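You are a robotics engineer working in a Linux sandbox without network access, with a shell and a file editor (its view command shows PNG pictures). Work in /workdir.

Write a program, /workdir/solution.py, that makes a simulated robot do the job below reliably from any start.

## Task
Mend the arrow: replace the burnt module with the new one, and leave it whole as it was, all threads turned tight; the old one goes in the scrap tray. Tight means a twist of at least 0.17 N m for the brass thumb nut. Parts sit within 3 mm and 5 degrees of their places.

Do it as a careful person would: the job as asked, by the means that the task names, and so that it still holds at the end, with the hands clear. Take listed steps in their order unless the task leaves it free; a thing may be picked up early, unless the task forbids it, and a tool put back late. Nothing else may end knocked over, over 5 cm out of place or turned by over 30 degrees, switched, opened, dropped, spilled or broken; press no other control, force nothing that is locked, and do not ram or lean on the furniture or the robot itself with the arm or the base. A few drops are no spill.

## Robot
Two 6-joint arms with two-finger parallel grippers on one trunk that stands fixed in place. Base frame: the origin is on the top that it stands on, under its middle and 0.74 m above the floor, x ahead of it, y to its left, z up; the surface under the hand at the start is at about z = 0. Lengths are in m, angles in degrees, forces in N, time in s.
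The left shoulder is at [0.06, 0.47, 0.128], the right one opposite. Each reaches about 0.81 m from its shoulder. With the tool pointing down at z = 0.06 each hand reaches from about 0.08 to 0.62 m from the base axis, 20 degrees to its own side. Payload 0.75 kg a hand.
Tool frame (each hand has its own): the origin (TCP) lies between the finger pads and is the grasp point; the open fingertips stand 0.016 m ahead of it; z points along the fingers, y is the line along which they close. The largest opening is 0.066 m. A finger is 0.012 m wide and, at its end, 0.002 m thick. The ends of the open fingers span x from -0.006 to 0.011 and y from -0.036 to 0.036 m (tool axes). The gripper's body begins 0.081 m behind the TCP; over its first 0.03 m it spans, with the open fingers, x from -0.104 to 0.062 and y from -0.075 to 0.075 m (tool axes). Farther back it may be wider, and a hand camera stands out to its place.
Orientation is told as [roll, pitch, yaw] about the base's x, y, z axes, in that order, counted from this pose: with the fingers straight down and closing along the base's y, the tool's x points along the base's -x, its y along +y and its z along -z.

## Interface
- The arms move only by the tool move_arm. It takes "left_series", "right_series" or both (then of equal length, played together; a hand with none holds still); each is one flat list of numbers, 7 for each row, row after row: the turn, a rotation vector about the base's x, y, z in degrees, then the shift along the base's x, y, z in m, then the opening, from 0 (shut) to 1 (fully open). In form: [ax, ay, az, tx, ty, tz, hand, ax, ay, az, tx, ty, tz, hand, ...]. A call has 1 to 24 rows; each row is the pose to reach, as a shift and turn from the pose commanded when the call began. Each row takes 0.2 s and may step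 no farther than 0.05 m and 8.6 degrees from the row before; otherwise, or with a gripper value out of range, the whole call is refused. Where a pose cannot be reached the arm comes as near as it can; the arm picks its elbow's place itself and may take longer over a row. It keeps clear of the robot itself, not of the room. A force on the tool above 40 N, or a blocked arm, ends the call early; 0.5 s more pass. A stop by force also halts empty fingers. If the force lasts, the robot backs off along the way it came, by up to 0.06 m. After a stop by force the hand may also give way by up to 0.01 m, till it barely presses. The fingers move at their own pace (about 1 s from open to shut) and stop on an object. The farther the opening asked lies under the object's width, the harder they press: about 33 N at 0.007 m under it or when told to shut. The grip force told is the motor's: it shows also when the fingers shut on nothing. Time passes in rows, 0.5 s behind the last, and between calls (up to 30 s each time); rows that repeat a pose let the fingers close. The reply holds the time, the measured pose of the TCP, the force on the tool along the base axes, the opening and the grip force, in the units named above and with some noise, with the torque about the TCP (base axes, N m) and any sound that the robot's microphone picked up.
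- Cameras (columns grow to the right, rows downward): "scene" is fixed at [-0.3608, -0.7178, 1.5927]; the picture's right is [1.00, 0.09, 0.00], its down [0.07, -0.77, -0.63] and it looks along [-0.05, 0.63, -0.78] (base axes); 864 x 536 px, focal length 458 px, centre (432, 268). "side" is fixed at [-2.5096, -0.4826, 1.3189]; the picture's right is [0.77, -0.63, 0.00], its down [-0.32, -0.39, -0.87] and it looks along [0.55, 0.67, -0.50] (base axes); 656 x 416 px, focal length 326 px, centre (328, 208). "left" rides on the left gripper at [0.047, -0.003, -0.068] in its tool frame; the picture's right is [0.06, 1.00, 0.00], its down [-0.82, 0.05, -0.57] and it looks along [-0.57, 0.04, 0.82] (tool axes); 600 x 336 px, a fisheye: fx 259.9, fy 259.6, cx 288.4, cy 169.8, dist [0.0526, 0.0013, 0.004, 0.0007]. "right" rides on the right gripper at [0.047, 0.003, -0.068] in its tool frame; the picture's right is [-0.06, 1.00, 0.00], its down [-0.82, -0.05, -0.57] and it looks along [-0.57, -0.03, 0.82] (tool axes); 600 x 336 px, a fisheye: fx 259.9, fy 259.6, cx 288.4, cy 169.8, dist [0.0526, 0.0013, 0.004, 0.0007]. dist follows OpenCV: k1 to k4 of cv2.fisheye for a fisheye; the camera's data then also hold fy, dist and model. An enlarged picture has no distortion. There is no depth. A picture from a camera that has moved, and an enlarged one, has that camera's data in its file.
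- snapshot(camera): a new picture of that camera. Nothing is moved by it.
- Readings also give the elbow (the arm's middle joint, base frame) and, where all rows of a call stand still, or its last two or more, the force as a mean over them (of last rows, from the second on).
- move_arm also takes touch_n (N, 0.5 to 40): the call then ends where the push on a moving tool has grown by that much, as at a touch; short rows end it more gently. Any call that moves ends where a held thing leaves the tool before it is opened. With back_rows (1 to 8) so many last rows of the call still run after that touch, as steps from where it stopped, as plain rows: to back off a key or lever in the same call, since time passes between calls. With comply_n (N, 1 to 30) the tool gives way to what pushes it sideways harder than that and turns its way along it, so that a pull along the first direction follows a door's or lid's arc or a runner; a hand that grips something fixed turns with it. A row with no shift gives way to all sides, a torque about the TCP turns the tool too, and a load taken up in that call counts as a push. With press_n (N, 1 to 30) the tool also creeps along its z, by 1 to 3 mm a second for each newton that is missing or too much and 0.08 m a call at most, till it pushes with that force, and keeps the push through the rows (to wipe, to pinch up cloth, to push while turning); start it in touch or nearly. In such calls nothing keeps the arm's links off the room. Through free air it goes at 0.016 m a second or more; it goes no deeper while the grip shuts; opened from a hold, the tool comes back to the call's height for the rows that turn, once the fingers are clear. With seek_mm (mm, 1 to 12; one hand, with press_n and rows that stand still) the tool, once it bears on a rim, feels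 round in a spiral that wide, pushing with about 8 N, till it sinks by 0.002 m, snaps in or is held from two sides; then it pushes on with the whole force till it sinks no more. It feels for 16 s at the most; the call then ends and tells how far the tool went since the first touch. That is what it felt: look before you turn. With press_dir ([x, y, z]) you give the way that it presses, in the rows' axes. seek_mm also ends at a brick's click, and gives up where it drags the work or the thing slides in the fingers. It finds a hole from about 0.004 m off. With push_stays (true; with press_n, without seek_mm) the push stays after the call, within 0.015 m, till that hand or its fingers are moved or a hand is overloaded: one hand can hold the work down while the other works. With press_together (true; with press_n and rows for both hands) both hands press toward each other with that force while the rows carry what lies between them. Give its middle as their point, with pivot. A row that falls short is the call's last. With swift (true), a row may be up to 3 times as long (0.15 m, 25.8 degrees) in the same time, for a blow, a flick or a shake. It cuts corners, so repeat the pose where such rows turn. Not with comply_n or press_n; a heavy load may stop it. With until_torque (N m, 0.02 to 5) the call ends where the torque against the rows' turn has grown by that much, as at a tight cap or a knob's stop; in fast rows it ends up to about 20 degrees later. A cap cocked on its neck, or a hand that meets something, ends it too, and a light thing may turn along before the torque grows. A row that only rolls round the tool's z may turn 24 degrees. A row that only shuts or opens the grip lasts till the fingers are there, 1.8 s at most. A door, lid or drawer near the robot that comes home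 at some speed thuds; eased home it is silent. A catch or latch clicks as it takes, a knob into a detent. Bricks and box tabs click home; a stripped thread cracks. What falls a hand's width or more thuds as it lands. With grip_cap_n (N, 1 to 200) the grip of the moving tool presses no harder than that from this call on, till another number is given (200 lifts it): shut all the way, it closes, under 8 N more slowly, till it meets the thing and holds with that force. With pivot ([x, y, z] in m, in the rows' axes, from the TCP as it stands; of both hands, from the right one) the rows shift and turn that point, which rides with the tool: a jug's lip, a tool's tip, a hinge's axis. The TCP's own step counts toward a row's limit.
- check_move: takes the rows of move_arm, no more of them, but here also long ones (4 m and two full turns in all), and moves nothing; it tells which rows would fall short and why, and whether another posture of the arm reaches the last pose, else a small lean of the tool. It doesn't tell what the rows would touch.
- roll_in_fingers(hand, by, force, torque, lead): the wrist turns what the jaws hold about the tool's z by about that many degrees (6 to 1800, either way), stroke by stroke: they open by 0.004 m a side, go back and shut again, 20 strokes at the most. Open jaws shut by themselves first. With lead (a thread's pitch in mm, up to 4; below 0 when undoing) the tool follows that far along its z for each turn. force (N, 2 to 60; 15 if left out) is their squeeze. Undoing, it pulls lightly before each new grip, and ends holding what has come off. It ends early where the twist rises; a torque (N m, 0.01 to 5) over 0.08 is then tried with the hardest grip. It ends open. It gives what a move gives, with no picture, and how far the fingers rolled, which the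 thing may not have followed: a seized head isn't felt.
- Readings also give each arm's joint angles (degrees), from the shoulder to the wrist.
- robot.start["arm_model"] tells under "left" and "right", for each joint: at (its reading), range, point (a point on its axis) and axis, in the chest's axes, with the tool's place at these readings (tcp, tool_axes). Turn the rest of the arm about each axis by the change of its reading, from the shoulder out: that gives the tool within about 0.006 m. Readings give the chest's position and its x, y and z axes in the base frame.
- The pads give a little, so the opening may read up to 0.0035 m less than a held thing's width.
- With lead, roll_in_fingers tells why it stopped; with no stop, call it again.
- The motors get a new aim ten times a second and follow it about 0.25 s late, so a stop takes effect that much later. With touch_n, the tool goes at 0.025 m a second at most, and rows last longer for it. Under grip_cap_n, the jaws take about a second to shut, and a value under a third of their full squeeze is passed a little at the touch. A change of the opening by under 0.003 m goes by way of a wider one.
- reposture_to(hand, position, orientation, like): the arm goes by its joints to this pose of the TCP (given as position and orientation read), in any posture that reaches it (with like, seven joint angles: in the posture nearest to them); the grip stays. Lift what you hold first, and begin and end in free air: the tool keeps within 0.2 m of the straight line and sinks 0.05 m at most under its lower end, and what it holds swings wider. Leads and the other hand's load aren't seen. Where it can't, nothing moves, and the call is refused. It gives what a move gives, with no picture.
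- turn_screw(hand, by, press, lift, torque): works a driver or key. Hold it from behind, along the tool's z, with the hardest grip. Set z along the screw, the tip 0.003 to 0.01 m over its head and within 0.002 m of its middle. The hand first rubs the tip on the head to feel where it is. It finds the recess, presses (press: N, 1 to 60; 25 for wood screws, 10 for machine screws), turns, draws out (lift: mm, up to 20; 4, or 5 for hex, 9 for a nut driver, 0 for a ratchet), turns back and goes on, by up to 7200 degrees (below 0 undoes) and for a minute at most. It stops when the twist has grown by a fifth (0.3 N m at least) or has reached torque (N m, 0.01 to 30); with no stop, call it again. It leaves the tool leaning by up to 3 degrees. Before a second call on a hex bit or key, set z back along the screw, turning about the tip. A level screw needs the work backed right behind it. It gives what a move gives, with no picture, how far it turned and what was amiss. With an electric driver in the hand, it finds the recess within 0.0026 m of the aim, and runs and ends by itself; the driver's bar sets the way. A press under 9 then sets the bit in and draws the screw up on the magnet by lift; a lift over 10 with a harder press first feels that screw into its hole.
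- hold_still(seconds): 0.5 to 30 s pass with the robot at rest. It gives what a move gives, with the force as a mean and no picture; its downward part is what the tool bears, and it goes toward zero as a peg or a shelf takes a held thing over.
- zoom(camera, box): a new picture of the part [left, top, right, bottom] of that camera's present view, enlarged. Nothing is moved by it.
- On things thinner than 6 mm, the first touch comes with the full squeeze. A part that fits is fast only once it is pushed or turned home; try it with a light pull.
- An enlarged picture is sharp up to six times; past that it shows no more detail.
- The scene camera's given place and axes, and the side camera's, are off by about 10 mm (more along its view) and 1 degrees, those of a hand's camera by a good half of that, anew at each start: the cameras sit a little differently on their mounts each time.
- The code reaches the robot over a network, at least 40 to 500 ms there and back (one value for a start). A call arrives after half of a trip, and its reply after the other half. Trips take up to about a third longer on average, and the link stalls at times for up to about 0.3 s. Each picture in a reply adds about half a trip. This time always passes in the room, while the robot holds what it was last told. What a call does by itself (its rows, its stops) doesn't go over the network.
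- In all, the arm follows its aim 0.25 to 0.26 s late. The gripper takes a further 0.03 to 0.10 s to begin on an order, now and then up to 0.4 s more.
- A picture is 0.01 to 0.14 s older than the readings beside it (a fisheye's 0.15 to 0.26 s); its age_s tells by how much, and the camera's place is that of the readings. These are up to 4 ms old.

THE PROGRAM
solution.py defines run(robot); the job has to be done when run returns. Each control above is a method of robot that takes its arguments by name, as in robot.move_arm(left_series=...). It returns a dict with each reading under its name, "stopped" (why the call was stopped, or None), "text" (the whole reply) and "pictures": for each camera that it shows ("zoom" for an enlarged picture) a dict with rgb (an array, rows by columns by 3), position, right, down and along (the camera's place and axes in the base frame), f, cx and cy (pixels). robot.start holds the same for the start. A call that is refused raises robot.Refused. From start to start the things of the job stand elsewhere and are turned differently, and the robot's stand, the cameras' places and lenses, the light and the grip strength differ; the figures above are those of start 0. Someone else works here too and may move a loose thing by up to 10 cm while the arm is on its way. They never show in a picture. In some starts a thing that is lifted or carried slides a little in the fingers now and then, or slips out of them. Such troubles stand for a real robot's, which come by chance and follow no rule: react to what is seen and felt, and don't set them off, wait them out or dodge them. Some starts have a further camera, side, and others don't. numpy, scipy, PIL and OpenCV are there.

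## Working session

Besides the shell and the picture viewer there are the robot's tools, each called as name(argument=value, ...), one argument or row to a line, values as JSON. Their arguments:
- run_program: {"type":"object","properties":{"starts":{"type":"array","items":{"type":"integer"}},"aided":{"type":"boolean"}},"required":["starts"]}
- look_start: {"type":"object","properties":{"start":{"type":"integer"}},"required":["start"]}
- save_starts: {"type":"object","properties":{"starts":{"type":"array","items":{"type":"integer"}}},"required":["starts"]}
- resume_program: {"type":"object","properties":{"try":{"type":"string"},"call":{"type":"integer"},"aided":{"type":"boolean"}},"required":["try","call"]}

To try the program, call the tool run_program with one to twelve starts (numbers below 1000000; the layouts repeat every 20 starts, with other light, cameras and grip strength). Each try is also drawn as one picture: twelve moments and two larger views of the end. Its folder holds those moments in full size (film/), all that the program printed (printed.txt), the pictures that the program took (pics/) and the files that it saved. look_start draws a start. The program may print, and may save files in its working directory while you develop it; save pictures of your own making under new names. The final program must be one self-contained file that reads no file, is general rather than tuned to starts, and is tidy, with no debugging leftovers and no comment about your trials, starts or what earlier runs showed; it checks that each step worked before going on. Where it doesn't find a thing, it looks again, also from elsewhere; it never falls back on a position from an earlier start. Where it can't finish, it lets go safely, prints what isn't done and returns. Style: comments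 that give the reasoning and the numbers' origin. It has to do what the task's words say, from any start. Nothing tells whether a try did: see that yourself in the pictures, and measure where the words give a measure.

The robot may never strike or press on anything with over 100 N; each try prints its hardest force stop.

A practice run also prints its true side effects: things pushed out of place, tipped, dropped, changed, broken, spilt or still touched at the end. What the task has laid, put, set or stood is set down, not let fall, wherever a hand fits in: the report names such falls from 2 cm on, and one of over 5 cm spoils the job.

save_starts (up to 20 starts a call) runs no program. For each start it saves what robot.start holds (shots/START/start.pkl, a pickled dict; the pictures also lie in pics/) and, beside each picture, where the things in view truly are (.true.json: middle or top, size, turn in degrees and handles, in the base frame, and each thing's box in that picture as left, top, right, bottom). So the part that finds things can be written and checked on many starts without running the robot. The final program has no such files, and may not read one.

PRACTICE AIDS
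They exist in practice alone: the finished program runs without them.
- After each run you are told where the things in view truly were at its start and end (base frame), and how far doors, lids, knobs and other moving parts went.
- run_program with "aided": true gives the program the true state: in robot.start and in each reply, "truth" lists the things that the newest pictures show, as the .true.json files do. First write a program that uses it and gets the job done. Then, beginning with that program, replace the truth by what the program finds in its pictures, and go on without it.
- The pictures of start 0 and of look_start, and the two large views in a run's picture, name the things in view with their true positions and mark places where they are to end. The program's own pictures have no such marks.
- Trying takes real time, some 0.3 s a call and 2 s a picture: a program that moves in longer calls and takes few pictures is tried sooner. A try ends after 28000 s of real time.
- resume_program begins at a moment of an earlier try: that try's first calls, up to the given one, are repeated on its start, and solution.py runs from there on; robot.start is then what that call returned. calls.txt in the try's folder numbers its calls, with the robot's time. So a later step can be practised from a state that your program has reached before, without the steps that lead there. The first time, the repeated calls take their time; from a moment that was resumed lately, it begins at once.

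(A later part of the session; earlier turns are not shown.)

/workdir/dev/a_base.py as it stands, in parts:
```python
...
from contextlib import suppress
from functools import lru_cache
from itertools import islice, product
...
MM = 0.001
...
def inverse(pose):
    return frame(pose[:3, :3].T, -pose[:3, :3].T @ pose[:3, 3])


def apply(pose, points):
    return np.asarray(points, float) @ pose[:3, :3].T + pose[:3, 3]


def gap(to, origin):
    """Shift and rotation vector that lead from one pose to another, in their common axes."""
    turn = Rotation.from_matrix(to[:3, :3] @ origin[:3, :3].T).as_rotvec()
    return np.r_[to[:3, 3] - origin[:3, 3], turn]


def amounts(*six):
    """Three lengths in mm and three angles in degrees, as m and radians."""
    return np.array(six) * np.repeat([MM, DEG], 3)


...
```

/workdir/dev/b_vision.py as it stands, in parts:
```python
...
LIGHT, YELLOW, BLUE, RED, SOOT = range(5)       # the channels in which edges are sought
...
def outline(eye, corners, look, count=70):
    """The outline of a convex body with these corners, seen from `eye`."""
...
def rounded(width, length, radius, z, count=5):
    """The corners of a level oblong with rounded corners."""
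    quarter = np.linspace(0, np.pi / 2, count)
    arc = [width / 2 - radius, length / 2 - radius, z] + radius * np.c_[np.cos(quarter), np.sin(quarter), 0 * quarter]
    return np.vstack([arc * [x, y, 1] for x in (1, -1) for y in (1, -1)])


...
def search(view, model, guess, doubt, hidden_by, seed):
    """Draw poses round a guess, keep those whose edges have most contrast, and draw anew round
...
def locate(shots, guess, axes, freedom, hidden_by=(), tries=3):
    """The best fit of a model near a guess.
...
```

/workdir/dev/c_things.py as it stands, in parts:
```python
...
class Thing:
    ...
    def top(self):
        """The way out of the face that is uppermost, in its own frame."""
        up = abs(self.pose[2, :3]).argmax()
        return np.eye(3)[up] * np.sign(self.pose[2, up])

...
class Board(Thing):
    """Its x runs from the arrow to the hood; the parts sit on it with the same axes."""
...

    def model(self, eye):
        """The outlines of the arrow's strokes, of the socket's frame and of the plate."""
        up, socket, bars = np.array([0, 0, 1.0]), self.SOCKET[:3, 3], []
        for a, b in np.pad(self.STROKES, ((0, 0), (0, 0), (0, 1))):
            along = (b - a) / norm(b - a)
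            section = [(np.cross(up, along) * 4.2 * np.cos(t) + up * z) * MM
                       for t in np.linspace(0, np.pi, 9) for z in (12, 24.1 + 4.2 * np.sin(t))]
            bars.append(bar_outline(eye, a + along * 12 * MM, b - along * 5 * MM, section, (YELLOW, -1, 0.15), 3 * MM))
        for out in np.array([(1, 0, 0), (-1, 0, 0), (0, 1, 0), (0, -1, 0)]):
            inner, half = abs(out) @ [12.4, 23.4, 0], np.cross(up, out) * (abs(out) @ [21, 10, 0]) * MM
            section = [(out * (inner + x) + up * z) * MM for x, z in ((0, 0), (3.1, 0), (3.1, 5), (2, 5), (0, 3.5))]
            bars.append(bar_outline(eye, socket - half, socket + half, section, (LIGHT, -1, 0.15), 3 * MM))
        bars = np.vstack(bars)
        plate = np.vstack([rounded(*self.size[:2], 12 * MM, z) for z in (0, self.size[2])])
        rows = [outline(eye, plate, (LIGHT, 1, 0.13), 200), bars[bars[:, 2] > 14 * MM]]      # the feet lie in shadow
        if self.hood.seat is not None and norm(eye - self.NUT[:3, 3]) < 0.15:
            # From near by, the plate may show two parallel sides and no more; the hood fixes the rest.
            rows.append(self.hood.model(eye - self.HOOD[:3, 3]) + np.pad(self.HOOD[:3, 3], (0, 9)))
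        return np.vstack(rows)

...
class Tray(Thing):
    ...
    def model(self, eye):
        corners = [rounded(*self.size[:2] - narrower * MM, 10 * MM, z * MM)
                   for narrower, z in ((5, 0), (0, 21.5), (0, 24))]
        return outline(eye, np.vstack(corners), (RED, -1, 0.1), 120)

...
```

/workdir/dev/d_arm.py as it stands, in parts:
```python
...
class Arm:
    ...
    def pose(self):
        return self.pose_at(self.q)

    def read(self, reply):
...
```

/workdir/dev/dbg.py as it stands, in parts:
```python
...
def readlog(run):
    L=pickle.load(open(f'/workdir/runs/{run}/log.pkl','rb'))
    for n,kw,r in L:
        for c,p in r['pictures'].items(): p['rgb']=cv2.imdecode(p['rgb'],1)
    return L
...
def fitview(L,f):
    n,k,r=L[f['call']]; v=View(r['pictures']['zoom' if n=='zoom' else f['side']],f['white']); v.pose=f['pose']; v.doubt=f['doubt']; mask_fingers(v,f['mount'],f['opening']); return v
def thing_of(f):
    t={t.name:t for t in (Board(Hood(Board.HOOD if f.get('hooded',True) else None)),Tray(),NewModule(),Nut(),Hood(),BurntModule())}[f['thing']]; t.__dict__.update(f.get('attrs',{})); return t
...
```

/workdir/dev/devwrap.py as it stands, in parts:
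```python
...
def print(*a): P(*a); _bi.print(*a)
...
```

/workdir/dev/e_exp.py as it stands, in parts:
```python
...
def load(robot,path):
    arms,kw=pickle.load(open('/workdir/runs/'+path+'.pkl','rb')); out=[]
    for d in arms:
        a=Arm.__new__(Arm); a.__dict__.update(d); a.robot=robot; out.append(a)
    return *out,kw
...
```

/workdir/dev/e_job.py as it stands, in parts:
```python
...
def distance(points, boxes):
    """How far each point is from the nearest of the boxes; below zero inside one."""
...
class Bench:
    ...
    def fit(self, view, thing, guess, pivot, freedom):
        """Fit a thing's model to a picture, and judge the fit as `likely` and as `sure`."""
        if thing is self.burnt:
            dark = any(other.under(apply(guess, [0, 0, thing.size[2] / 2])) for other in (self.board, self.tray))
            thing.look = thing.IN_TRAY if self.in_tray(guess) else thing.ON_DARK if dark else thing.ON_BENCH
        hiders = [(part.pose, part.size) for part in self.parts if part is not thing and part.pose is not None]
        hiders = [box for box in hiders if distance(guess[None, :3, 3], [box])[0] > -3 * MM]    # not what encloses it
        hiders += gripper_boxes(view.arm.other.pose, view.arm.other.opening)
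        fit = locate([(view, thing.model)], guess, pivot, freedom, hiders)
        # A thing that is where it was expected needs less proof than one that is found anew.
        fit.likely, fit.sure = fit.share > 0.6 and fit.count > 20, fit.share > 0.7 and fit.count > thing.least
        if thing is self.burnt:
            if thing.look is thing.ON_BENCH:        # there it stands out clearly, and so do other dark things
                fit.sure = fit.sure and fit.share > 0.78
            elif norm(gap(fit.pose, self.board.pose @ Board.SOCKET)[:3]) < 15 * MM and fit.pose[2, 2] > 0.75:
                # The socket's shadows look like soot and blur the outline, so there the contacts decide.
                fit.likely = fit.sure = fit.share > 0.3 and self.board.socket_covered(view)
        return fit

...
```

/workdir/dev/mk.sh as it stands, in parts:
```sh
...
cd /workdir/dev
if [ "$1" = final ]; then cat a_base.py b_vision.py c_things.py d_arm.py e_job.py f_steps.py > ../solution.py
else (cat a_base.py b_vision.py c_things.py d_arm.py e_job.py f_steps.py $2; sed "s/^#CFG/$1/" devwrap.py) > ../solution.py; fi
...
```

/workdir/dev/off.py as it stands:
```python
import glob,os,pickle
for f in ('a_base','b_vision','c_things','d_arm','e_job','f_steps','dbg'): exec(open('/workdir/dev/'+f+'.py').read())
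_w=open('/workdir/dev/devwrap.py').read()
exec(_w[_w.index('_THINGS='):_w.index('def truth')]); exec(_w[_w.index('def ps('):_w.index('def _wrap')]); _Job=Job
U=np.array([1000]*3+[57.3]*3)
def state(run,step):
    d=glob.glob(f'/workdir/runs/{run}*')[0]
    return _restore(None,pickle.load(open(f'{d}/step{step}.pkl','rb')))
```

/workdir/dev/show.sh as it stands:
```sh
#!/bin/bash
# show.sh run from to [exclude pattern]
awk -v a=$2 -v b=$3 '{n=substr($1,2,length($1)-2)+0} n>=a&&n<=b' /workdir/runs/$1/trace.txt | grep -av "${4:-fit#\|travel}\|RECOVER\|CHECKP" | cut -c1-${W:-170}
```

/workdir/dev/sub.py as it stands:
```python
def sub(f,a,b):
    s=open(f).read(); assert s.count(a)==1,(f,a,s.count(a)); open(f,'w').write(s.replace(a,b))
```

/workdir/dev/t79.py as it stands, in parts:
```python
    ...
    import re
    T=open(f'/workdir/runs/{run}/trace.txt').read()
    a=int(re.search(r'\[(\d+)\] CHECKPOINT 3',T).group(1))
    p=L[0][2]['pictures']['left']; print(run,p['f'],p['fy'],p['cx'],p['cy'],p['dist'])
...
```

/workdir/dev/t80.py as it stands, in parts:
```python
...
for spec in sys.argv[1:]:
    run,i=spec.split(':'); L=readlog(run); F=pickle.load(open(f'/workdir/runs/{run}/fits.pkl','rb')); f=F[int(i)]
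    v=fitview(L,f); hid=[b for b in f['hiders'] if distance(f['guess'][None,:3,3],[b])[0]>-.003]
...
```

View /workdir/pics/fit.png

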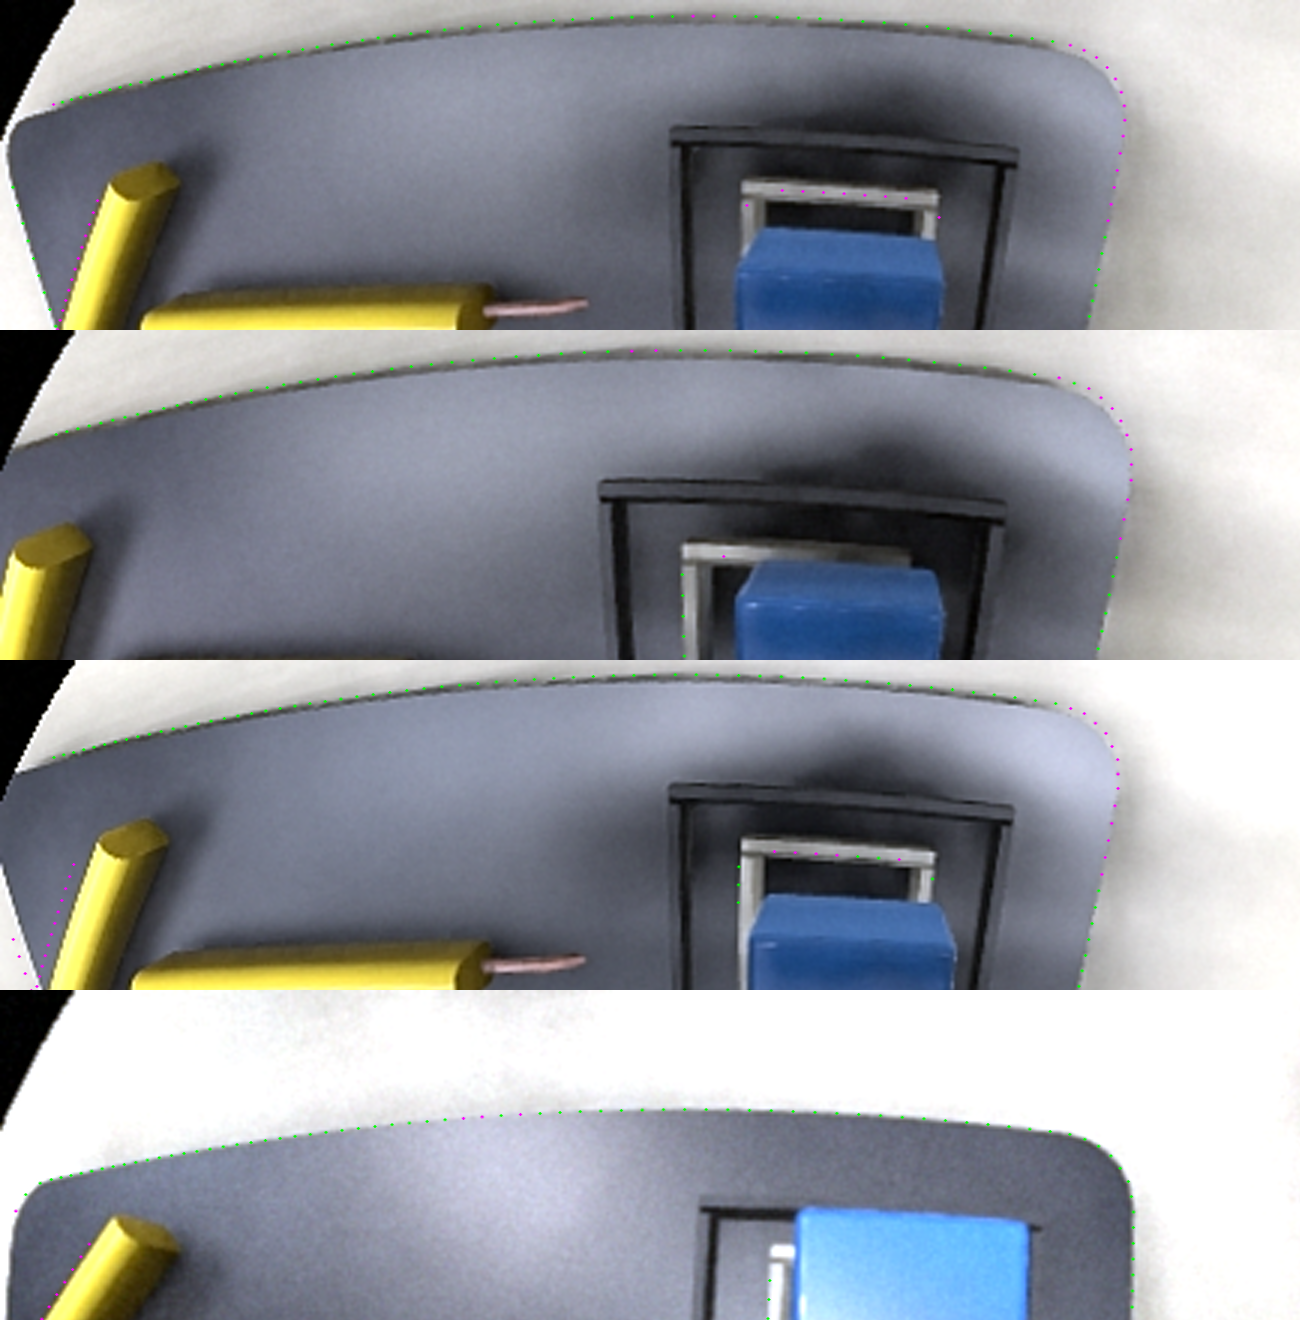

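```bash
cd /workdir/dev; cat > t81.py <<'E'
exec(open('off.py').read())
import sys,re
src=open('c_things.py').read()
old="plate = np.vstack([rounded(*self.size[:2], 12 * MM, z) for z in (0, self.size[2])])"
assert old in src
def variant(w):
    ns=dict(globals()); exec(src.replace(old,f"plate = np.vstack([rounded(*self.size[:2] + 2 * w, 12 * MM + w, z) for w, z in (({w} * MM, 0), (0, self.size[2]))])"),ns); return ns['Board'].model
W=(0,.7,1.4,2.1); M=[variant(w) for w in W]; res=[]
for run in sys.argv[1:]:
    L=readlog(run); F=pickle.load(open(f'/workdir/runs/{run}/fits.pkl','rb')); seen=set(); rr=[]
    for i,f in enumerate(F):
        if f['thing']!='sign' or f['call'] in seen or f['share']<.45: continue
        seen.add(f['call'])
        v=fitview(L,f); eye=apply(inverse(f['fit']),v.pose[:3,3])
        out=max(abs(eye[0])-.12,abs(eye[1])-.066)
        if out<-.02: continue
        hid=[b for b in f['hiders'] if distance(f['guess'][None,:3,3],[b])[0]>-.003]; t=thing_of(f)
        row=[]
        for m in M:
            g=locate([(v,lambda e:m(t,e))],f['fit'],f['pivot'],f['freedom'],hid,tries=1); row.append(g.share)
        rr.append([out*1000]+row)
    rr=np.array(rr); res.append(rr)
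    print(run,len(rr),'near',rr[rr[:,0]<8][:,1:].mean(0) if (rr[:,0]<8).any() else None,'outside',rr[rr[:,0]>=8][:,1:].mean(0) if (rr[:,0]>=8).any() else None,flush=True)
rr=np.vstack(res); np.set_printoptions(precision=3)
for a,b in ((-20,-10),(-10,0),(0,10),(10,30),(30,300)):
    s=rr[(rr[:,0]>=a)&(rr[:,0]<b)]; print(a,b,len(s),s[:,1:].mean(0))
E
time python3 t81.py 046_start514 046_start511 046_start512 046_start513 046_start515 046_start516 046_start517 046_start518 045_start400 045_start401 045_start402 045_start403
```

```text
046_start514 57 near [0.85 0.83 0.83 0.85] outside [0.94 0.92 0.89 0.89]
046_start511 45 near [0.87 0.88 0.84 0.8 ] outside [0.93 0.92 0.88 0.84]
046_start512 38 near [0.95 0.95 0.95 0.92] outside [0.92 0.92 0.87 0.89]
046_start513 54 near [0.92 0.92 0.88 0.84] outside [0.96 0.96 0.96 0.85]
046_start515 41 near [0.92 0.92 0.86 0.83] outside [0.93 0.91 0.91 0.88]
046_start516 52 near [0.94 0.95 0.93 0.85] outside [0.93 0.93 0.9  0.88]
046_start517 34 near [0.92 0.92 0.92 0.88] outside [0.9  0.89 0.84 0.84]
046_start518 55 near [0.95 0.91 0.88 0.84] outside [0.94 0.9  0.9  0.88]
045_start400 40 near [0.92 0.88 0.87 0.87] outside [0.93 0.91 0.89 0.89]
045_start401 40 near [0.94 0.93 0.9  0.89] outside [0.96 0.94 0.85 0.86]
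045_start402 29 near [0.9  0.91 0.87 0.87] outside [0.93 0.91 0.88 0.87]
045_start403 43 near [0.93 0.92 0.88 0.86] outside [0.91 0.9  0.87 0.86]
-20 -10 162 [0.933 0.933 0.931 0.895]
-10 0 127 [0.909 0.909 0.89  0.861]
0 10 114 [0.911 0.878 0.806 0.794]
10 30 52 [0.912 0.9   0.88  0.88 ]
30 300 73 [0.943 0.922 0.887 0.86 ]
real	9m13.574s
user	9m3.410s
sys	0m1.294s
```

```bash
cd /workdir/dev; cat > t82.py <<'E'
exec(open('off.py').read())
import sys,re
src=open('c_things.py').read()
old="outline(eye, plate, (LIGHT, 1, 0.13), 200)"
assert old in src
def variant(new):
    ns=dict(globals()); exec(src.replace(old,new),ns); return ns['Board'].model
M=[variant(x) for x in (old,"outline(eye, plate, (LIGHT, 1, 0.13), 100), outline(eye, plate[20:], (BLUE, -1, 0.035), 100)","outline(eye, plate[20:], (BLUE, -1, 0.035), 200)")]
res=[]
for run in sys.argv[1:]:
    L=readlog(run); F=pickle.load(open(f'/workdir/runs/{run}/fits.pkl','rb')); seen=set(); rr=[]
    T=open(f'/workdir/runs/{run}/trace.txt').read()
    a=int(re.search(r'\[(\d+)\] CHECKPOINT 3',T).group(1)); n=0
    print(run)
    for i,f in enumerate(F):
        if f['thing']!='sign' or f['call'] in seen or f['call']<=a: continue
        seen.add(f['call']); n+=1
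        if n>4: break
        v=fitview(L,f); eye=apply(inverse(f['fit']),v.pose[:3,3])
        hid=[b for b in f['hiders'] if distance(f['guess'][None,:3,3],[b])[0]>-.003]; t=thing_of(f)
        row=[]
        for m in M:
            g=locate([(v,lambda e:m(t,e))],f['guess'],f['pivot'],amounts(10,10,.5,.2,.2,4),hid,tries=3)
            d=gap(inverse(f['fit'])@g.pose@Board.SOCKET,Board.SOCKET)*U
            row.append(f'{g.share:.2f} {d[0]:5.1f} {d[1]:5.1f} {d[2]:5.1f}')
        print('  ',i,(eye*1000).round(),f"{f['share']:.2f} |",' | '.join(row),flush=True)
E
(python3 t82.py 046_start514 046_start511 046_start512 046_start513 046_start515 046_start516 > t82a.txt &) ; python3 t82.py 046_start517 046_start518 045_start400 045_start401 045_start402 045_start403 > t82b.txt; sleep 10; cat t82a.txt t82b.txt
```

```text
046_start514
   85 [ 78.  64. 143.] 0.49 | 0.72   4.7  -0.1   2.5 | 0.66   0.1  -1.4  -0.1 | 0.85   0.0  -1.4  -0.1
   88 [ 78.  64. 135.] 0.72 | 0.72   0.0   0.0  -0.0 | 0.65  -4.9  -1.3  -2.5 | 0.86  -4.9  -1.2  -2.6
   91 [ 78.  64. 135.] 0.71 | 0.71   0.0   0.0  -0.0 | 0.65  -4.9  -1.3  -2.5 | 0.88  -5.2  -1.2  -2.5
   94 [ 78.  65. 125.] 0.76 | 0.74   0.0  -0.0  -0.0 | 0.68  -5.2  -1.2  -1.7 | 0.88  -5.1  -1.2  -2.5
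046_start511
   101 [ 75.  66. 142.] 0.73 | 0.77   5.0   0.0   0.1 | 0.72   0.5  -1.2  -1.9 | 0.93   0.5  -1.2  -2.1
   104 [ 74.  65. 134.] 0.75 | 0.75   0.0   0.0  -0.0 | 0.70   0.6  -1.1  -1.7 | 0.92   0.7  -1.1  -2.1
   107 [ 74.  65. 133.] 0.74 | 0.74   5.1   0.0   0.0 | 0.68   0.7  -1.1  -2.1 | 0.92   0.7  -1.1  -2.0
   110 [ 74.  64. 126.] 0.81 | 0.81   0.0  -0.0  -0.0 | 0.69   0.6  -1.0  -1.6 | 0.95   0.8  -1.0  -1.9
046_start512
   79 [ 68.  15. 138.] 0.88 | 0.88   0.0  -0.0   0.0 | 0.74   0.1   0.1  -0.2 | 0.85  -0.2  -0.1  -1.8
   81 [ 68.  14. 128.] 0.93 | 0.93  -0.0  -0.0   0.0 | 0.77   0.1   0.2  -0.2 | 0.89  -0.0  -0.0  -1.7
   83 [ 68.  15. 128.] 0.94 | 0.94  -0.0  -0.0   0.0 | 0.75   0.1   0.1  -0.3 | 0.90  -0.1  -0.1  -1.8
   85 [ 68.  14. 118.] 0.97 | 0.97   0.0  -0.0   0.0 | 0.68   0.0  -0.0  -0.0 | 0.98  -0.1  -0.0  -1.5
046_start513
   113 [ 76. -58. 127.] 0.88 | 0.88  -0.0  -0.0   0.0 | 0.75  -0.0  -0.0   0.0 | 0.81  -0.7   0.3  -0.5
   115 [ 75. -59. 121.] 0.86 | 0.86   0.0   0.0  -0.0 | 0.72   0.0   0.0  -0.0 | 0.78  -0.8   0.1  -0.2
   117 [ 75. -59. 120.] 0.86 | 0.86   0.0   0.0   0.0 | 0.72   0.0  -0.0  -0.0 | 0.78  -0.7   0.2  -0.4
   119 [ 77. -58. 109.] 0.86 | 0.86   0.0  -0.0  -0.0 | 0.77   0.0  -0.0   0.0 | 0.80  -0.6   0.3  -0.4
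046_start515
   114 [ 76. -35. 123.] 0.86 | 0.86  -0.0  -0.0   0.0 | 0.82  -0.0  -0.0   0.0 | 0.80   0.0  -0.1   0.1
   116 [ 75. -35. 127.] 0.87 | 0.87   0.0   0.0  -0.0 | 0.81   0.0  -0.0   0.0 | 0.78  -0.1  -0.1   0.1
   118 [ 76. -35. 127.] 0.86 | 0.86  -0.0  -0.0   0.0 | 0.79  -0.0  -0.0   0.0 | 0.82  -0.0  -0.1   0.0
   120 [ 75. -36. 116.] 0.89 | 0.89   0.0   0.0  -0.0 | 0.88   0.0  -0.0  -0.0 | 0.82   0.0  -0.0  -0.0
046_start516
   99 [ 66.  72. 112.] 0.95 | 0.95   0.0  -0.0  -0.0 | 0.82   0.0   0.0  -0.1 | 0.85  -0.0  -0.2  -0.6
   101 [ 70.  72. 104.] 0.97 | 0.97  -0.0   0.0   0.0 | 0.89   0.0  -0.0  -0.1 | 0.81   0.0  -0.0  -0.1
   103 [ 70.  72. 104.] 0.97 | 0.97  -0.0   0.0   0.0 | 0.89   0.1  -0.0  -0.2 | 0.90   0.0  -0.2  -0.6
   105 [71. 71. 97.] 0.97 | 0.97  -0.0   0.0   0.0 | 0.84   0.0  -0.0  -0.1 | 0.89   0.1  -0.2  -0.8
046_start517
   96 [ 80. -21. 108.] 0.84 | 0.84  -0.0  -0.0   0.0 | 0.71  -0.0  -0.0   0.0 | 0.83  -0.4   0.1  -0.9
   98 [ 78. -23. 110.] 0.93 | 0.93   0.0   0.0  -0.0 | 0.78   0.0  -0.0  -0.0 | 0.93  -0.7   0.0  -0.1
   100 [ 78. -22. 110.] 0.93 | 0.93  -0.0  -0.0   0.0 | 0.78  -0.0  -0.0   0.0 | 0.92  -0.7   0.0  -0.1
   102 [ 78. -23.  99.] 0.98 | 0.98   0.0   0.0  -0.0 | 0.80   0.0   0.0  -0.0 | 1.00  -0.5   0.1  -0.3
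046_start518
   90 [ 82. -35. 132.] 0.87 | 0.87   0.0   0.0  -0.0 | 0.85  -0.0   0.0  -0.0 | 0.77   0.0  -0.0  -0.0
   92 [ 82. -35. 127.] 0.84 | 0.84  -0.0  -0.0   0.0 | 0.82  -0.0   0.0  -0.1 | 0.78  -0.1   0.1  -0.3
   94 [ 82. -35. 127.] 0.85 | 0.85   0.0   0.0  -0.0 | 0.84   0.0   0.0  -0.0 | 0.77   0.1  -0.0   0.0
   96 [ 83. -37. 114.] 0.85 | 0.85  -0.0  -0.0   0.0 | 0.79   0.0  -0.0  -0.0 | 0.79  -0.0   0.0  -0.1
045_start400
   90 [  3. -49. 227.] 0.98 | 0.98  -0.0  -0.0   0.0 | 0.82   0.1   0.0  -0.1 | 0.73   0.2   0.1   0.4
   93 [  1. -48. 227.] 0.97 | 0.97   0.0   0.0  -0.0 | 0.81   0.1  -0.0  -0.1 | 0.71   0.2  -0.2   0.2
   103 [ 78. -34. 124.] 0.86 | 0.86   0.0   0.0  -0.0 | 0.88  -0.1   0.0  -0.0 | 0.88  -0.2   0.0  -0.1
   105 [ 78. -34. 124.] 0.85 | 0.85   0.0   0.0  -0.0 | 0.85  -0.1  -0.0   0.0 | 0.88  -0.2  -0.0   0.0
045_start401
   90 [ 70.  38. 147.] 0.94 | 0.94   0.0   0.0  -0.0 | 0.85   0.4   0.1  -0.9 | 0.95   0.0   0.1  -1.0
   92 [ 72.  40. 139.] 0.95 | 0.95  -0.0  -0.0   0.0 | 0.87   0.3   0.1  -0.8 | 0.94   0.0   0.1  -1.0
   94 [ 72.  40. 139.] 0.95 | 0.95  -0.0  -0.0   0.0 | 0.85   0.3   0.1  -0.8 | 0.95   0.0   0.1  -1.0
   96 [120.  62. 156.] 0.89 | 0.89   0.0   0.0  -0.0 | 0.66   0.3  -0.2  -0.4 | 0.77  -0.9  -0.7   0.6
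045_start402
   94 [ 80. -29. 136.] 0.80 | 0.81  -0.0  -0.0   0.0 | 0.78   0.0  -0.1   0.0 | 0.77   0.0  -0.0   0.1
   96 [ 79. -30. 130.] 0.86 | 0.86   0.0   0.0  -0.0 | 0.79   0.0  -0.0  -0.1 | 0.75  -0.0  -0.0  -0.1
   98 [ 79. -30. 130.] 0.75 | 0.82   0.0  -0.1  -0.0 | 0.75   0.0  -0.1  -0.0 | 0.78   0.1  -0.3   0.0
   100 [ 79. -29. 117.] 0.86 | 0.83   0.0   0.0  -0.0 | 0.79   0.2  -0.4  -0.5 | 0.79   0.3  -0.3  -0.9
045_start403
   83 [ 80. -79.  93.] 0.86 | 0.86  -0.0   0.0   0.0 | 0.66   0.0  -0.1   0.0 | 0.62  -0.4   1.4  -1.0
   85 [ 78. -79.  82.] 0.83 | 0.83   0.0   0.0  -0.0 | 0.63   0.0  -0.1  -0.0 | 0.72  -0.4   0.5  -0.9
   87 [ 78. -79.  82.] 0.82 | 0.82  -0.0   0.0   0.0 | 0.64   0.0  -0.1  -0.0 | 0.74  -0.4   0.4  -0.9
   89 [ 79. -79.  69.] 0.77 | 0.77  -0.0  -0.0   0.0 | 0.61   0.0  -0.1  -0.0 | 0.63  -0.6   1.7  -0.7
```

```bash
cd /workdir/dev; mkdir -p bak5; cp [a-f]_*.py bak5/; python3 - <<'E'
exec(open('sub.py').read())
sub('c_things.py','''    def model(self, eye):
        """The outlines of the arrow's strokes, of the socket's frame and of the plate."""''','''    def model(self, eye, by_colour=False):
        """The outlines of the arrow's strokes, of the socket's frame, and of the dark plate or of its bluish top."""''')
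sub('c_things.py','''        plate = np.vstack([rounded(*self.size[:2], 12 * MM, z) for z in (0, self.size[2])])
        rows = [outline(eye, plate, (LIGHT, 1, 0.13), 200), bars[bars[:, 2] > 14 * MM]]      # the feet lie in shadow
''','''        foot, top = (rounded(*self.size[:2], 12 * MM, z) for z in (0, self.size[2]))
        plate = (top, (BLUE, -1, 0.035)) if by_colour else (np.vstack([foot, top]), (LIGHT, 1, 0.13))
        rows = [outline(eye, *plate, 200), bars[bars[:, 2] > 14 * MM]]      # the bars' feet lie in shadow
''')
sub('e_job.py','''        fit = locate([(view, thing.model)], guess, pivot, freedom, hiders)
''','''        fit = locate([(view, thing.model)], guess, pivot, freedom, hiders)
        if thing is self.board and 0.3 < fit.share < 0.9:       # a shadow can pass for the plate's edge, but is not blue
            tinted = locate([(view, partial(thing.model, by_colour=True))], guess, pivot, freedom, hiders)
            fit = tinted if tinted.share > fit.share + 0.05 else fit
''')
sub('a_base.py','from functools import lru_cache','from functools import lru_cache, partial')
E
awk 'length>120' [a-f]_*.py | head
cat > t83.py <<'E'
exec(open('off.py').read())
import sys,re
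for run in sys.argv[1:]:
    L=readlog(run); F=pickle.load(open(f'/workdir/runs/{run}/fits.pkl','rb')); seen=set(); n=0; out=[]
    for i,f in enumerate(F):
        if f['thing']!='sign' or f['call'] in seen: continue
        seen.add(f['call'])
        if not .3<f['share']<.9: continue
        v=fitview(L,f); eye=apply(inverse(f['fit']),v.pose[:3,3]); n+=1
        hid=[b for b in f['hiders'] if distance(f['guess'][None,:3,3],[b])[0]>-.003]; t=thing_of(f)
        g=locate([(v,partial(t.model,by_colour=True))],f['guess'],f['pivot'],f['freedom'],hid)
        if g.share>f['share']+.05:
            d=gap(inverse(f['fit'])@g.pose@Board.SOCKET,Board.SOCKET)*U
            out.append(f"   {i} c{f['call']} {(eye*1000).round()} {f['share']:.2f}/{f['count']} -> {g.share:.2f}/{g.count} {d}")
    print(run,n,'tried',len(out),'taken'); print('\n'.join(out),flush=True)
E
(python3 t83.py 046_start514 046_start511 046_start512 046_start513 046_start515 046_start516 046_start521 046_start526 045_start404 045_start405 > t82a.txt &) ; python3 t83.py 046_start517 046_start518 045_start400 045_start401 045_start402 045_start403 046_start529 045_start406 045_start407 045_start408 > t82b.txt; sleep 30; cat t82a.txt t82b.txt
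```

```text
    L.mount,fit=find_mount([(st,robot.start['left_opening']),(v,L.opening),(L.look([135,30,465,336]),L.opening)],L.mount); print(fit.share,L.mount[:3,3]*1000)
        fit=fit_edges([(v,board_model)],g,[.02,.02,.03,.1,.1,.1],.06); print('guess',g[:3,3],yaw_of(g)/DEG,fit.share,fit.count,fit.pose[:3,3])
        v=L.look(); fit=fit_edges([(v,board_model)],B,[.01,.01,.01,.05,.05,.05],.04,[(B@HOOD_SEAT,HOOD_SIZE)]); print(fit.share,fit.count,gap(fit.pose,B)*1000)
    v=L.look(); fit=fit_edges([(v,board_model)],B,[.003,.003,.001,.005,.005,.02],.02,[(B@HOOD_SEAT,HOOD_SIZE)] if hid else []); print('relook',round(fit.share,2),fit.count,gap(fit.pose,B)*1000); return fit.pose
    return [(t['name'][-6:],t['centre'],t['yaw'],t['tilt']) for t in robot.log[-1][2].get('truth',[]) if any(n in t['name'] for n in names)]
    pickle.dump(([{k:v for k,v in a.__dict__.items() if k not in('robot','reply')} for a in (L,R)],kw),open(name+'.pkl','wb'))
    arms[0].offset=s.x[:6]; arms[1].offset=s.x[6:12]; print('offset',s.x[:12]/DEG,'res',s.fun[:-15].reshape(-1,6).std(0))
    v=A.look(); v.doubt=np.array([.012]*3+[3.5*DEG]*3)*(1 if wide else .25); fit=locate([(v,board_model)],B,[.002,.002,.001,.003,.003,.01],hid); print('sight',i,round(fit.share,2),fit.count,gap(fit.pose,B)*U)
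    v=L.look(); v.doubt=np.array([.001]*3+[.3*DEG]*3); fit=locate([(v,board_model)],B,[.002,.002,.0005,.002,.002,.01],hid); print('relook',round(fit.share,2),fit.count,gap(fit.pose,B)*U); return fit.pose
    v.pose=A.pose@A.mount; c=v.pixels(np.array(point,float)); h=float(np.clip(v.focal[0]*radius/norm(point-v.pose[:3,3]),30,160)); c=np.clip(c,h,v.size-h)
046_start514 24 tried 14 taken
   85 c268 [ 78.  64. 143.] 0.49/80 -> 0.86/139 [ 0.01 -1.37 -0.12  0.21 -0.04 -0.03]
   88 c272 [ 78.  64. 135.] 0.72/107 -> 0.86/140 [-4.83 -1.21 -2.7   0.11 -0.09  0.01]
   91 c273 [ 78.  64. 135.] 0.71/105 -> 0.84/137 [-4.79 -1.24 -2.6   0.12 -0.12 -0.01]
   94 c276 [ 78.  65. 125.] 0.76/108 -> 0.87/121 [-4.93 -1.25 -2.6   0.06 -0.04  0.  ]
   98 c284 [ 78.  65. 140.] 0.52/83 -> 0.87/137 [-0.11 -1.46  0.03  0.16 -0.07 -0.05]
   101 c286 [ 77.  63. 138.] 0.76/121 -> 0.86/140 [-4.5  -1.16 -2.63  0.1  -0.08 -0.01]
   103 c287 [ 77.  63. 138.] 0.76/121 -> 0.86/140 [-4.5  -1.15 -2.59  0.08 -0.11 -0.  ]
   105 c289 [ 78.  63. 127.] 0.77/114 -> 0.89/134 [-4.36 -1.01 -2.48 -0.01  0.03  0.06]
   117 c318 [ 79.  67. 137.] 0.53/83 -> 0.88/137 [ 0.02 -1.63 -0.18  0.14 -0.02 -0.09]
   120 c321 [ 77.  72. 136.] 0.68/94 -> 0.84/136 [-4.28 -0.99 -2.38  0.05 -0.1   0.13]
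   123 c322 [ 77.  72. 136.] 0.69/96 -> 0.84/135 [-4.31 -1.2  -2.56  0.07 -0.04  0.04]
   126 c324 [ 77.  72. 122.] 0.64/74 -> 0.88/114 [-5.14 -0.99 -2.16  0.02  0.12  0.09]
   129 c327 [ 78.  72. 120.] 0.75/86 -> 0.87/121 [ 0.8  -0.95 -2.21  0.02 -0.15  0.22]
   131 c332 [ 76.  72. 146.] 0.75/123 -> 0.86/143 [ 0.09 -0.11 -1.2   0.45  0.24 -0.03]
046_start511 22 tried 5 taken
   101 c288 [ 75.  66. 142.] 0.73/114 -> 0.93/148 [ 0.55 -1.16 -2.11  0.13 -0.34  0.01]
   104 c290 [ 74.  65. 134.] 0.75/113 -> 0.93/143 [ 0.74 -1.1  -2.05  0.   -0.26  0.03]
   107 c291 [ 74.  65. 133.] 0.74/112 -> 0.92/140 [ 0.7  -1.06 -2.01  0.06 -0.28  0.04]
   110 c293 [ 74.  64. 126.] 0.81/105 -> 0.95/124 [ 0.75 -1.   -1.87 -0.   -0.2   0.05]
   111 c298 [ 73.  62. 144.] 0.81/152 -> 0.92/185 [ 0.05 -0.9  -1.06  0.46  0.07 -0.11]
046_start512 6 tried 2 taken
   4 c17 [-112.  -11.  158.] 0.81/137 -> 0.94/162 [ 0.86  0.51 -4.13 -0.71  0.62  0.08]
   62 c213 [102.  93. 126.] 0.87/74 -> 0.95/81 [-0.39  0.37 -0.87  0.21  0.11 -0.11]
046_start513 12 tried 1 taken
   96 c195 [107. -64. 119.] 0.75/53 -> 0.82/51 [-0.98 -0.35 -0.95 -0.23 -0.06 -0.2 ]
046_start515 23 tried 1 taken
   4 c13 [-40. -64. 225.] 0.81/172 -> 0.88/205 [-0.11 -1.27 -1.05 -1.32 -0.78 -0.91]
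046_start516 5 tried 1 taken
   64 c204 [106. -71. 132.] 0.79/57 -> 0.90/64 [-0.57  0.26 -1.64 -0.1  -0.05 -0.34]
046_start521 5 tried 1 taken
   52 c190 [ 60. 153. 119.] 0.89/83 -> 0.95/75 [-0.6   1.37 -0.23  0.03  0.01  0.16]
046_start526 26 tried 8 taken
   30 c86 [ 92.  13. 133.] 0.80/120 -> 0.89/140 [-0.07 -0.28 -0.11 -0.58 -0.02  0.23]
   32 c99 [ 93.  13. 127.] 0.78/111 -> 0.85/127 [-0.07 -0.28 -0.08 -0.56 -0.02  0.24]
   34 c106 [ 92.  14. 127.] 0.78/115 -> 0.83/124 [-0.04 -0.29 -0.05 -0.59 -0.05  0.22]
   36 c123 [ 93.  13. 132.] 0.78/120 -> 0.87/135 [-0.09 -0.32 -0.16 -0.64  0.01  0.22]
   38 c131 [ 90.  14. 130.] 0.80/121 -> 0.88/129 [-0.09 -0.27 -0.16 -0.55 -0.01  0.22]
   40 c140 [ 91.  14. 128.] 0.78/111 -> 0.86/126 [-0.02 -0.27 -0.07 -0.55 -0.1   0.18]
   42 c148 [ 92.  14. 134.] 0.81/125 -> 0.89/143 [ 0.01 -0.29 -0.04 -0.61 -0.16  0.16]
   44 c157 [ 92.  14. 130.] 0.79/113 -> 0.90/131 [-0.03 -0.27 -0.16 -0.55 -0.1   0.2 ]
045_start404 18 tried 1 taken
   55 c191 [135. 118. 121.] 0.80/43 -> 1.00/58 [ 0.28  0.6  -0.84  0.12 -0.04 -0.08]
045_start405 35 tried 0 taken

046_start517 32 tried 3 taken
   2 c10 [-21. -36. 209.] 0.60/95 -> 0.76/105 [-2.56  1.29 -6.63  0.74  0.06  0.21]
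   46 c63 [ 99.   2. 136.] 0.84/163 -> 0.90/161 [ 0.19  0.32 -0.25  0.61 -0.04 -0.32]
   64 c154 [ 98.   2. 120.] 0.87/124 -> 0.94/131 [ 0.08  0.33 -0.06  0.66  0.05 -0.25]
046_start518 9 tried 0 taken

045_start400 14 tried 0 taken

045_start401 9 tried 2 taken
   2 c11 [ -1. -94. 213.] 0.84/161 -> 0.89/179 [ 1.27  0.55  0.63  1.2  -0.18  0.13]
   105 c301 [ 72.  18. 134.] 0.88/117 -> 0.94/126 [ 0.41  0.05 -1.09 -0.38  0.17  0.15]
045_start402 19 tried 1 taken
   101 c272 [ 79. -28. 141.] 0.81/131 -> 0.87/132 [ 0.07 -0.63 -0.4  -0.35  0.13 -0.34]
045_start403 15 tried 1 taken
   0 c8 [ 21. -64. 270.] 0.72/88 -> 0.85/102 [ 0.27  0.14 -6.68  0.45  0.79 -0.51]
046_start529 12 tried 0 taken

045_start406 12 tried 0 taken

045_start407 32 tried 2 taken
   0 c8 [-70.  54. 264.] 0.87/84 -> 0.93/91 [ 0.31 -2.56 -4.71  2.16  1.04 -0.53]
   77 c223 [ 78. -47. 149.] 0.83/252 -> 0.90/272 [-0.11  0.14 -0.22  0.1   0.09 -0.  ]
045_start408 20 tried 2 taken
   74 c212 [107. -70. 134.] 0.75/63 -> 0.88/61 [-0.5   0.24 -1.31 -0.19 -0.01 -0.23]
   75 c214 [109. -65. 121.] 0.87/53 -> 0.92/57 [-0.4   0.11 -1.14 -0.21  0.03 -0.04]
```

```bash
cd /workdir/dev; for r in 516 517 518 521; do n=$(grep -a "stands on the stud" ../runs/046_start$r/trace.txt | head -1 | sed 's/\[\([0-9]*\)\].*/\1/'); echo == $r $n; W=210 ./show.sh 046_start$r $((n-6)) $((n+10)) "fit#"; done
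```

```text
== 516 354
[350]   settle [-0.17 -0.11 -1.3   0.04  0.13  0.11] 
[351]   held True [  0.35   0.16 -21.66] tilt 1.3 
[351]   over_seat [ 0.17 -0.43  3.73 -0.43 -0.1   0.06] 
[352]   set_down 3.7 -> (239.8,76.8,68.0,y78.0,t1.7) F [ 1.  -2.1  8.7] load (239.5,76.6,46.3,y-11.7,t0.4) 
[353]   roll -289 -> (238.8,76.2,68.1,y149.2,t2.0) J6 -145.1 lead -0.02 F [-1.2 -0.5  7.8] T [0.15 0.17 0.09] op 0.0239 
[354]   held True [  0.37   0.01 -21.89] tilt 1.1 
[354]   over_seat [  2.39  -1.53   0.6   -1.46   2.22 122.27] 
[354] Trying again: the thumb nut stands on the stud's end.
[356] stroke [-145.  145.] 
[358] travel left (238.4,78.5,83.5,y77.7,t0.9) miss [-1.13  1.6  -0.93 -0.01  0.01 -0.04] q [ 65.  17.  95.   3.  67. 144.] sag [-0.11 -0.91  0.14  0.17 -1.23 -0.16] 
[359]   held True [  0.2    0.14 -21.65] tilt 0.9 
[359]   over_seat [-1.86 -1.25 15.3   0.27 -0.46 -0.15] 
[360]   settle [-0.44 -0.77 -0.97 -0.77 -0.86 -0.15] 
[361]   held True [  0.11   0.13 -21.57] tilt 0.7 
[361]   over_seat [ 0.53 -0.71 14.99  0.28 -1.19 -0.17] 
[362]   held True [  0.11   0.14 -21.57] tilt 0.7 
[362]   over_seat [ 0.44 -0.75 14.9   0.24 -1.18 -0.2 ] 
== 517 317
[313]   settle [ 0.32 -0.5  -1.08 -0.19  0.52  0.12] 
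[314]   held True [  1.41   0.11 -19.45] tilt 1.5 
[314]   over_seat [ 0.25 -0.41  3.51 -0.37  0.45  0.11] 
[315]   set_down 3.5 -> (395.6,67.4,66.3,y94.7,t1.8) F [ 4.5 -6.9  8.4] load (395.5,68.2,46.8,y94.4,t0.5) 
[316]   roll -290 -> (396.0,67.4,66.3,y165.3,t1.8) J6 -144.7 lead -0.41 F [-0.2 -2.7  5.4] T [0.03 0.14 0.19] op 0.024 
[317]   held True [  1.46   0.07 -19.61] tilt 1.7 
[317]   over_seat [   1.93   -1.47    0.33   -0.1    -2.97 -134.52] 
[317] Trying again: the thumb nut stands on the stud's end.
[319] stroke [-145.  145.] 
[321] travel left (394.8,68.6,82.0,y94.4,t1.8) miss [ 2.15 -0.66  3.43 -0.36 -0.42 -0.16] q [ 53.  36.  65.  -6.  77. 145.] sag [ 0.05 -1.32  0.82  0.02 -1.27  0.58] 
[322]   held True [  1.32   0.11 -19.38] tilt 1.4 
[322]   over_seat [ 1.84  0.93 19.25  0.31 -0.77 -0.16] 
[324]   settle [ 0.25 -0.41  0.21 -0.32 -0.33 -0.03] 
[325]   held True [  1.24   0.1  -19.31] tilt 1.3 
[325]   over_seat [ 0.48  0.   16.23  0.02 -0.51 -0.05] 
[326]   held True [  1.32   0.11 -19.39] tilt 1.4 
[326]   over_seat [ 0.36 -0.06 15.91  0.05 -0.37 -0.07] 
[327]   settle [ 0.24  0.16  1.68 -0.06 -0.23  0.07] 
== 518 352
[346]   settle [-1.    0.54 -1.23 -0.33 -0.01 -0.15] 
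[347]   held True [ -0.23   0.17 -20.  ] tilt 0.7 
[347]   over_seat [-0.38 -1.53  3.96 -0.12 -0.33 -0.13] 
[348]   settle [ 0.23  0.19 -0.14 -0.35 -0.34  0.38] 
[349]   held True [ -0.1    0.28 -20.17] tilt 0.9 
[349]   over_seat [-0.27  0.07  4.78  0.35 -0.32  0.31] 
[350]   set_down 4.8 -> (91.1,134.1,67.6,y63.2,t1.8) F [ 0.3 -1.6 12.8] load (91.0,133.5,47.4,y63.3,t1.0) 
[351]   roll -291 -> (86.8,133.3,67.4,y132.2,t2.2) J6 -144.6 lead -0.22 F [-2.6 -1.4  9.2] T [0.04 0.01 0.09] op 0.0238 
[352]   held True [  0.05   0.18 -20.1 ] tilt 0.7 
[352]   over_seat [   4.6    -3.28    0.74    3.02   -1.05 -136.92] 
[352] Trying again: the thumb nut stands on the stud's end.
[354] stroke [-145.  145.] 
[356] travel left (90.0,137.0,82.6,y62.7,t0.8) miss [ 1.02 -2.15  0.32 -0.13  0.06  0.16] q [ 84.   3. 116.  -1.  60. 146.] sag [ 0.06 -0.48  0.15 -0.08 -0.99  0.11] 
[357]   held True [  0.02   0.31 -19.88] tilt 0.7 
[357]   over_seat [ 1.75  0.54 16.29  0.56  0.22  0.06] 
[358]   held True [ -0.04   0.32 -19.79] tilt 0.7 
[358]   over_seat [ 1.76  0.53 16.32  0.52  0.26  0.05] 
[360]   settle [-0.06  0.17  0.3  -0.13 -0.18  0.05] 
[361]   held True [ -0.03   0.31 -19.82] tilt 0.7 
[361]   over_seat [ 0.02 -0.18  5.25  0.2  -0.09  0.  ] 
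[362]   set_down 5.3 -> (90.6,136.4,66.2,y62.9,t0.9) F [-0.3  0.4 10.7] load (90.4,136.2,46.3,y63.0,t0.3) 
== 521 377
[373]   settle [-0.35  0.28 -0.05  0.03  0.64 -0.06] 
[374]   held True [ -0.     0.32 -20.73] tilt 0.5 
[374]   over_seat [ 0.02 -0.68  4.41 -0.74 -0.03 -0.17] 
[375]   set_down 4.4 -> (175.8,86.9,68.4,y70.7,t0.7) F [ 0.  -1.1 12.6] load (175.5,86.7,47.7,y26.0,t0.3) 
[376]   roll -289 -> (174.7,85.5,68.6,y141.2,t1.2) J6 -145.0 lead -0.26 F [ 0.1 -3.  10.4] T [0.13 0.01 0.1 ] op 0.0235 
[377]   held True [  0.08   0.25 -21.13] tilt 0.3 
[377]   over_seat [   3.49    1.84    0.88    1.73   -0.21 -135.82] 
[377] Trying again: the thumb nut stands on the stud's end.
[380] travel left (120.1,160.1,51.1,y141.3,t0.3) miss [ 0.64 -1.96  2.02 -0.29 -0.17  0.18] q [  79.    3.  122.   -2.   57. -138.] sag [-0.04 -0.86 -0.42 -0.03 -0.02 -0.11] 
[381]   held True [  0.3    0.16 -21.37] tilt 0.5 
[383]   set_down 6.0 -> (120.3,159.9,21.1,y141.4,t0.6) F [ 1.6 -1.2 11.9] load (120.1,159.8,-0.3,y96.8,t0.3) 
```

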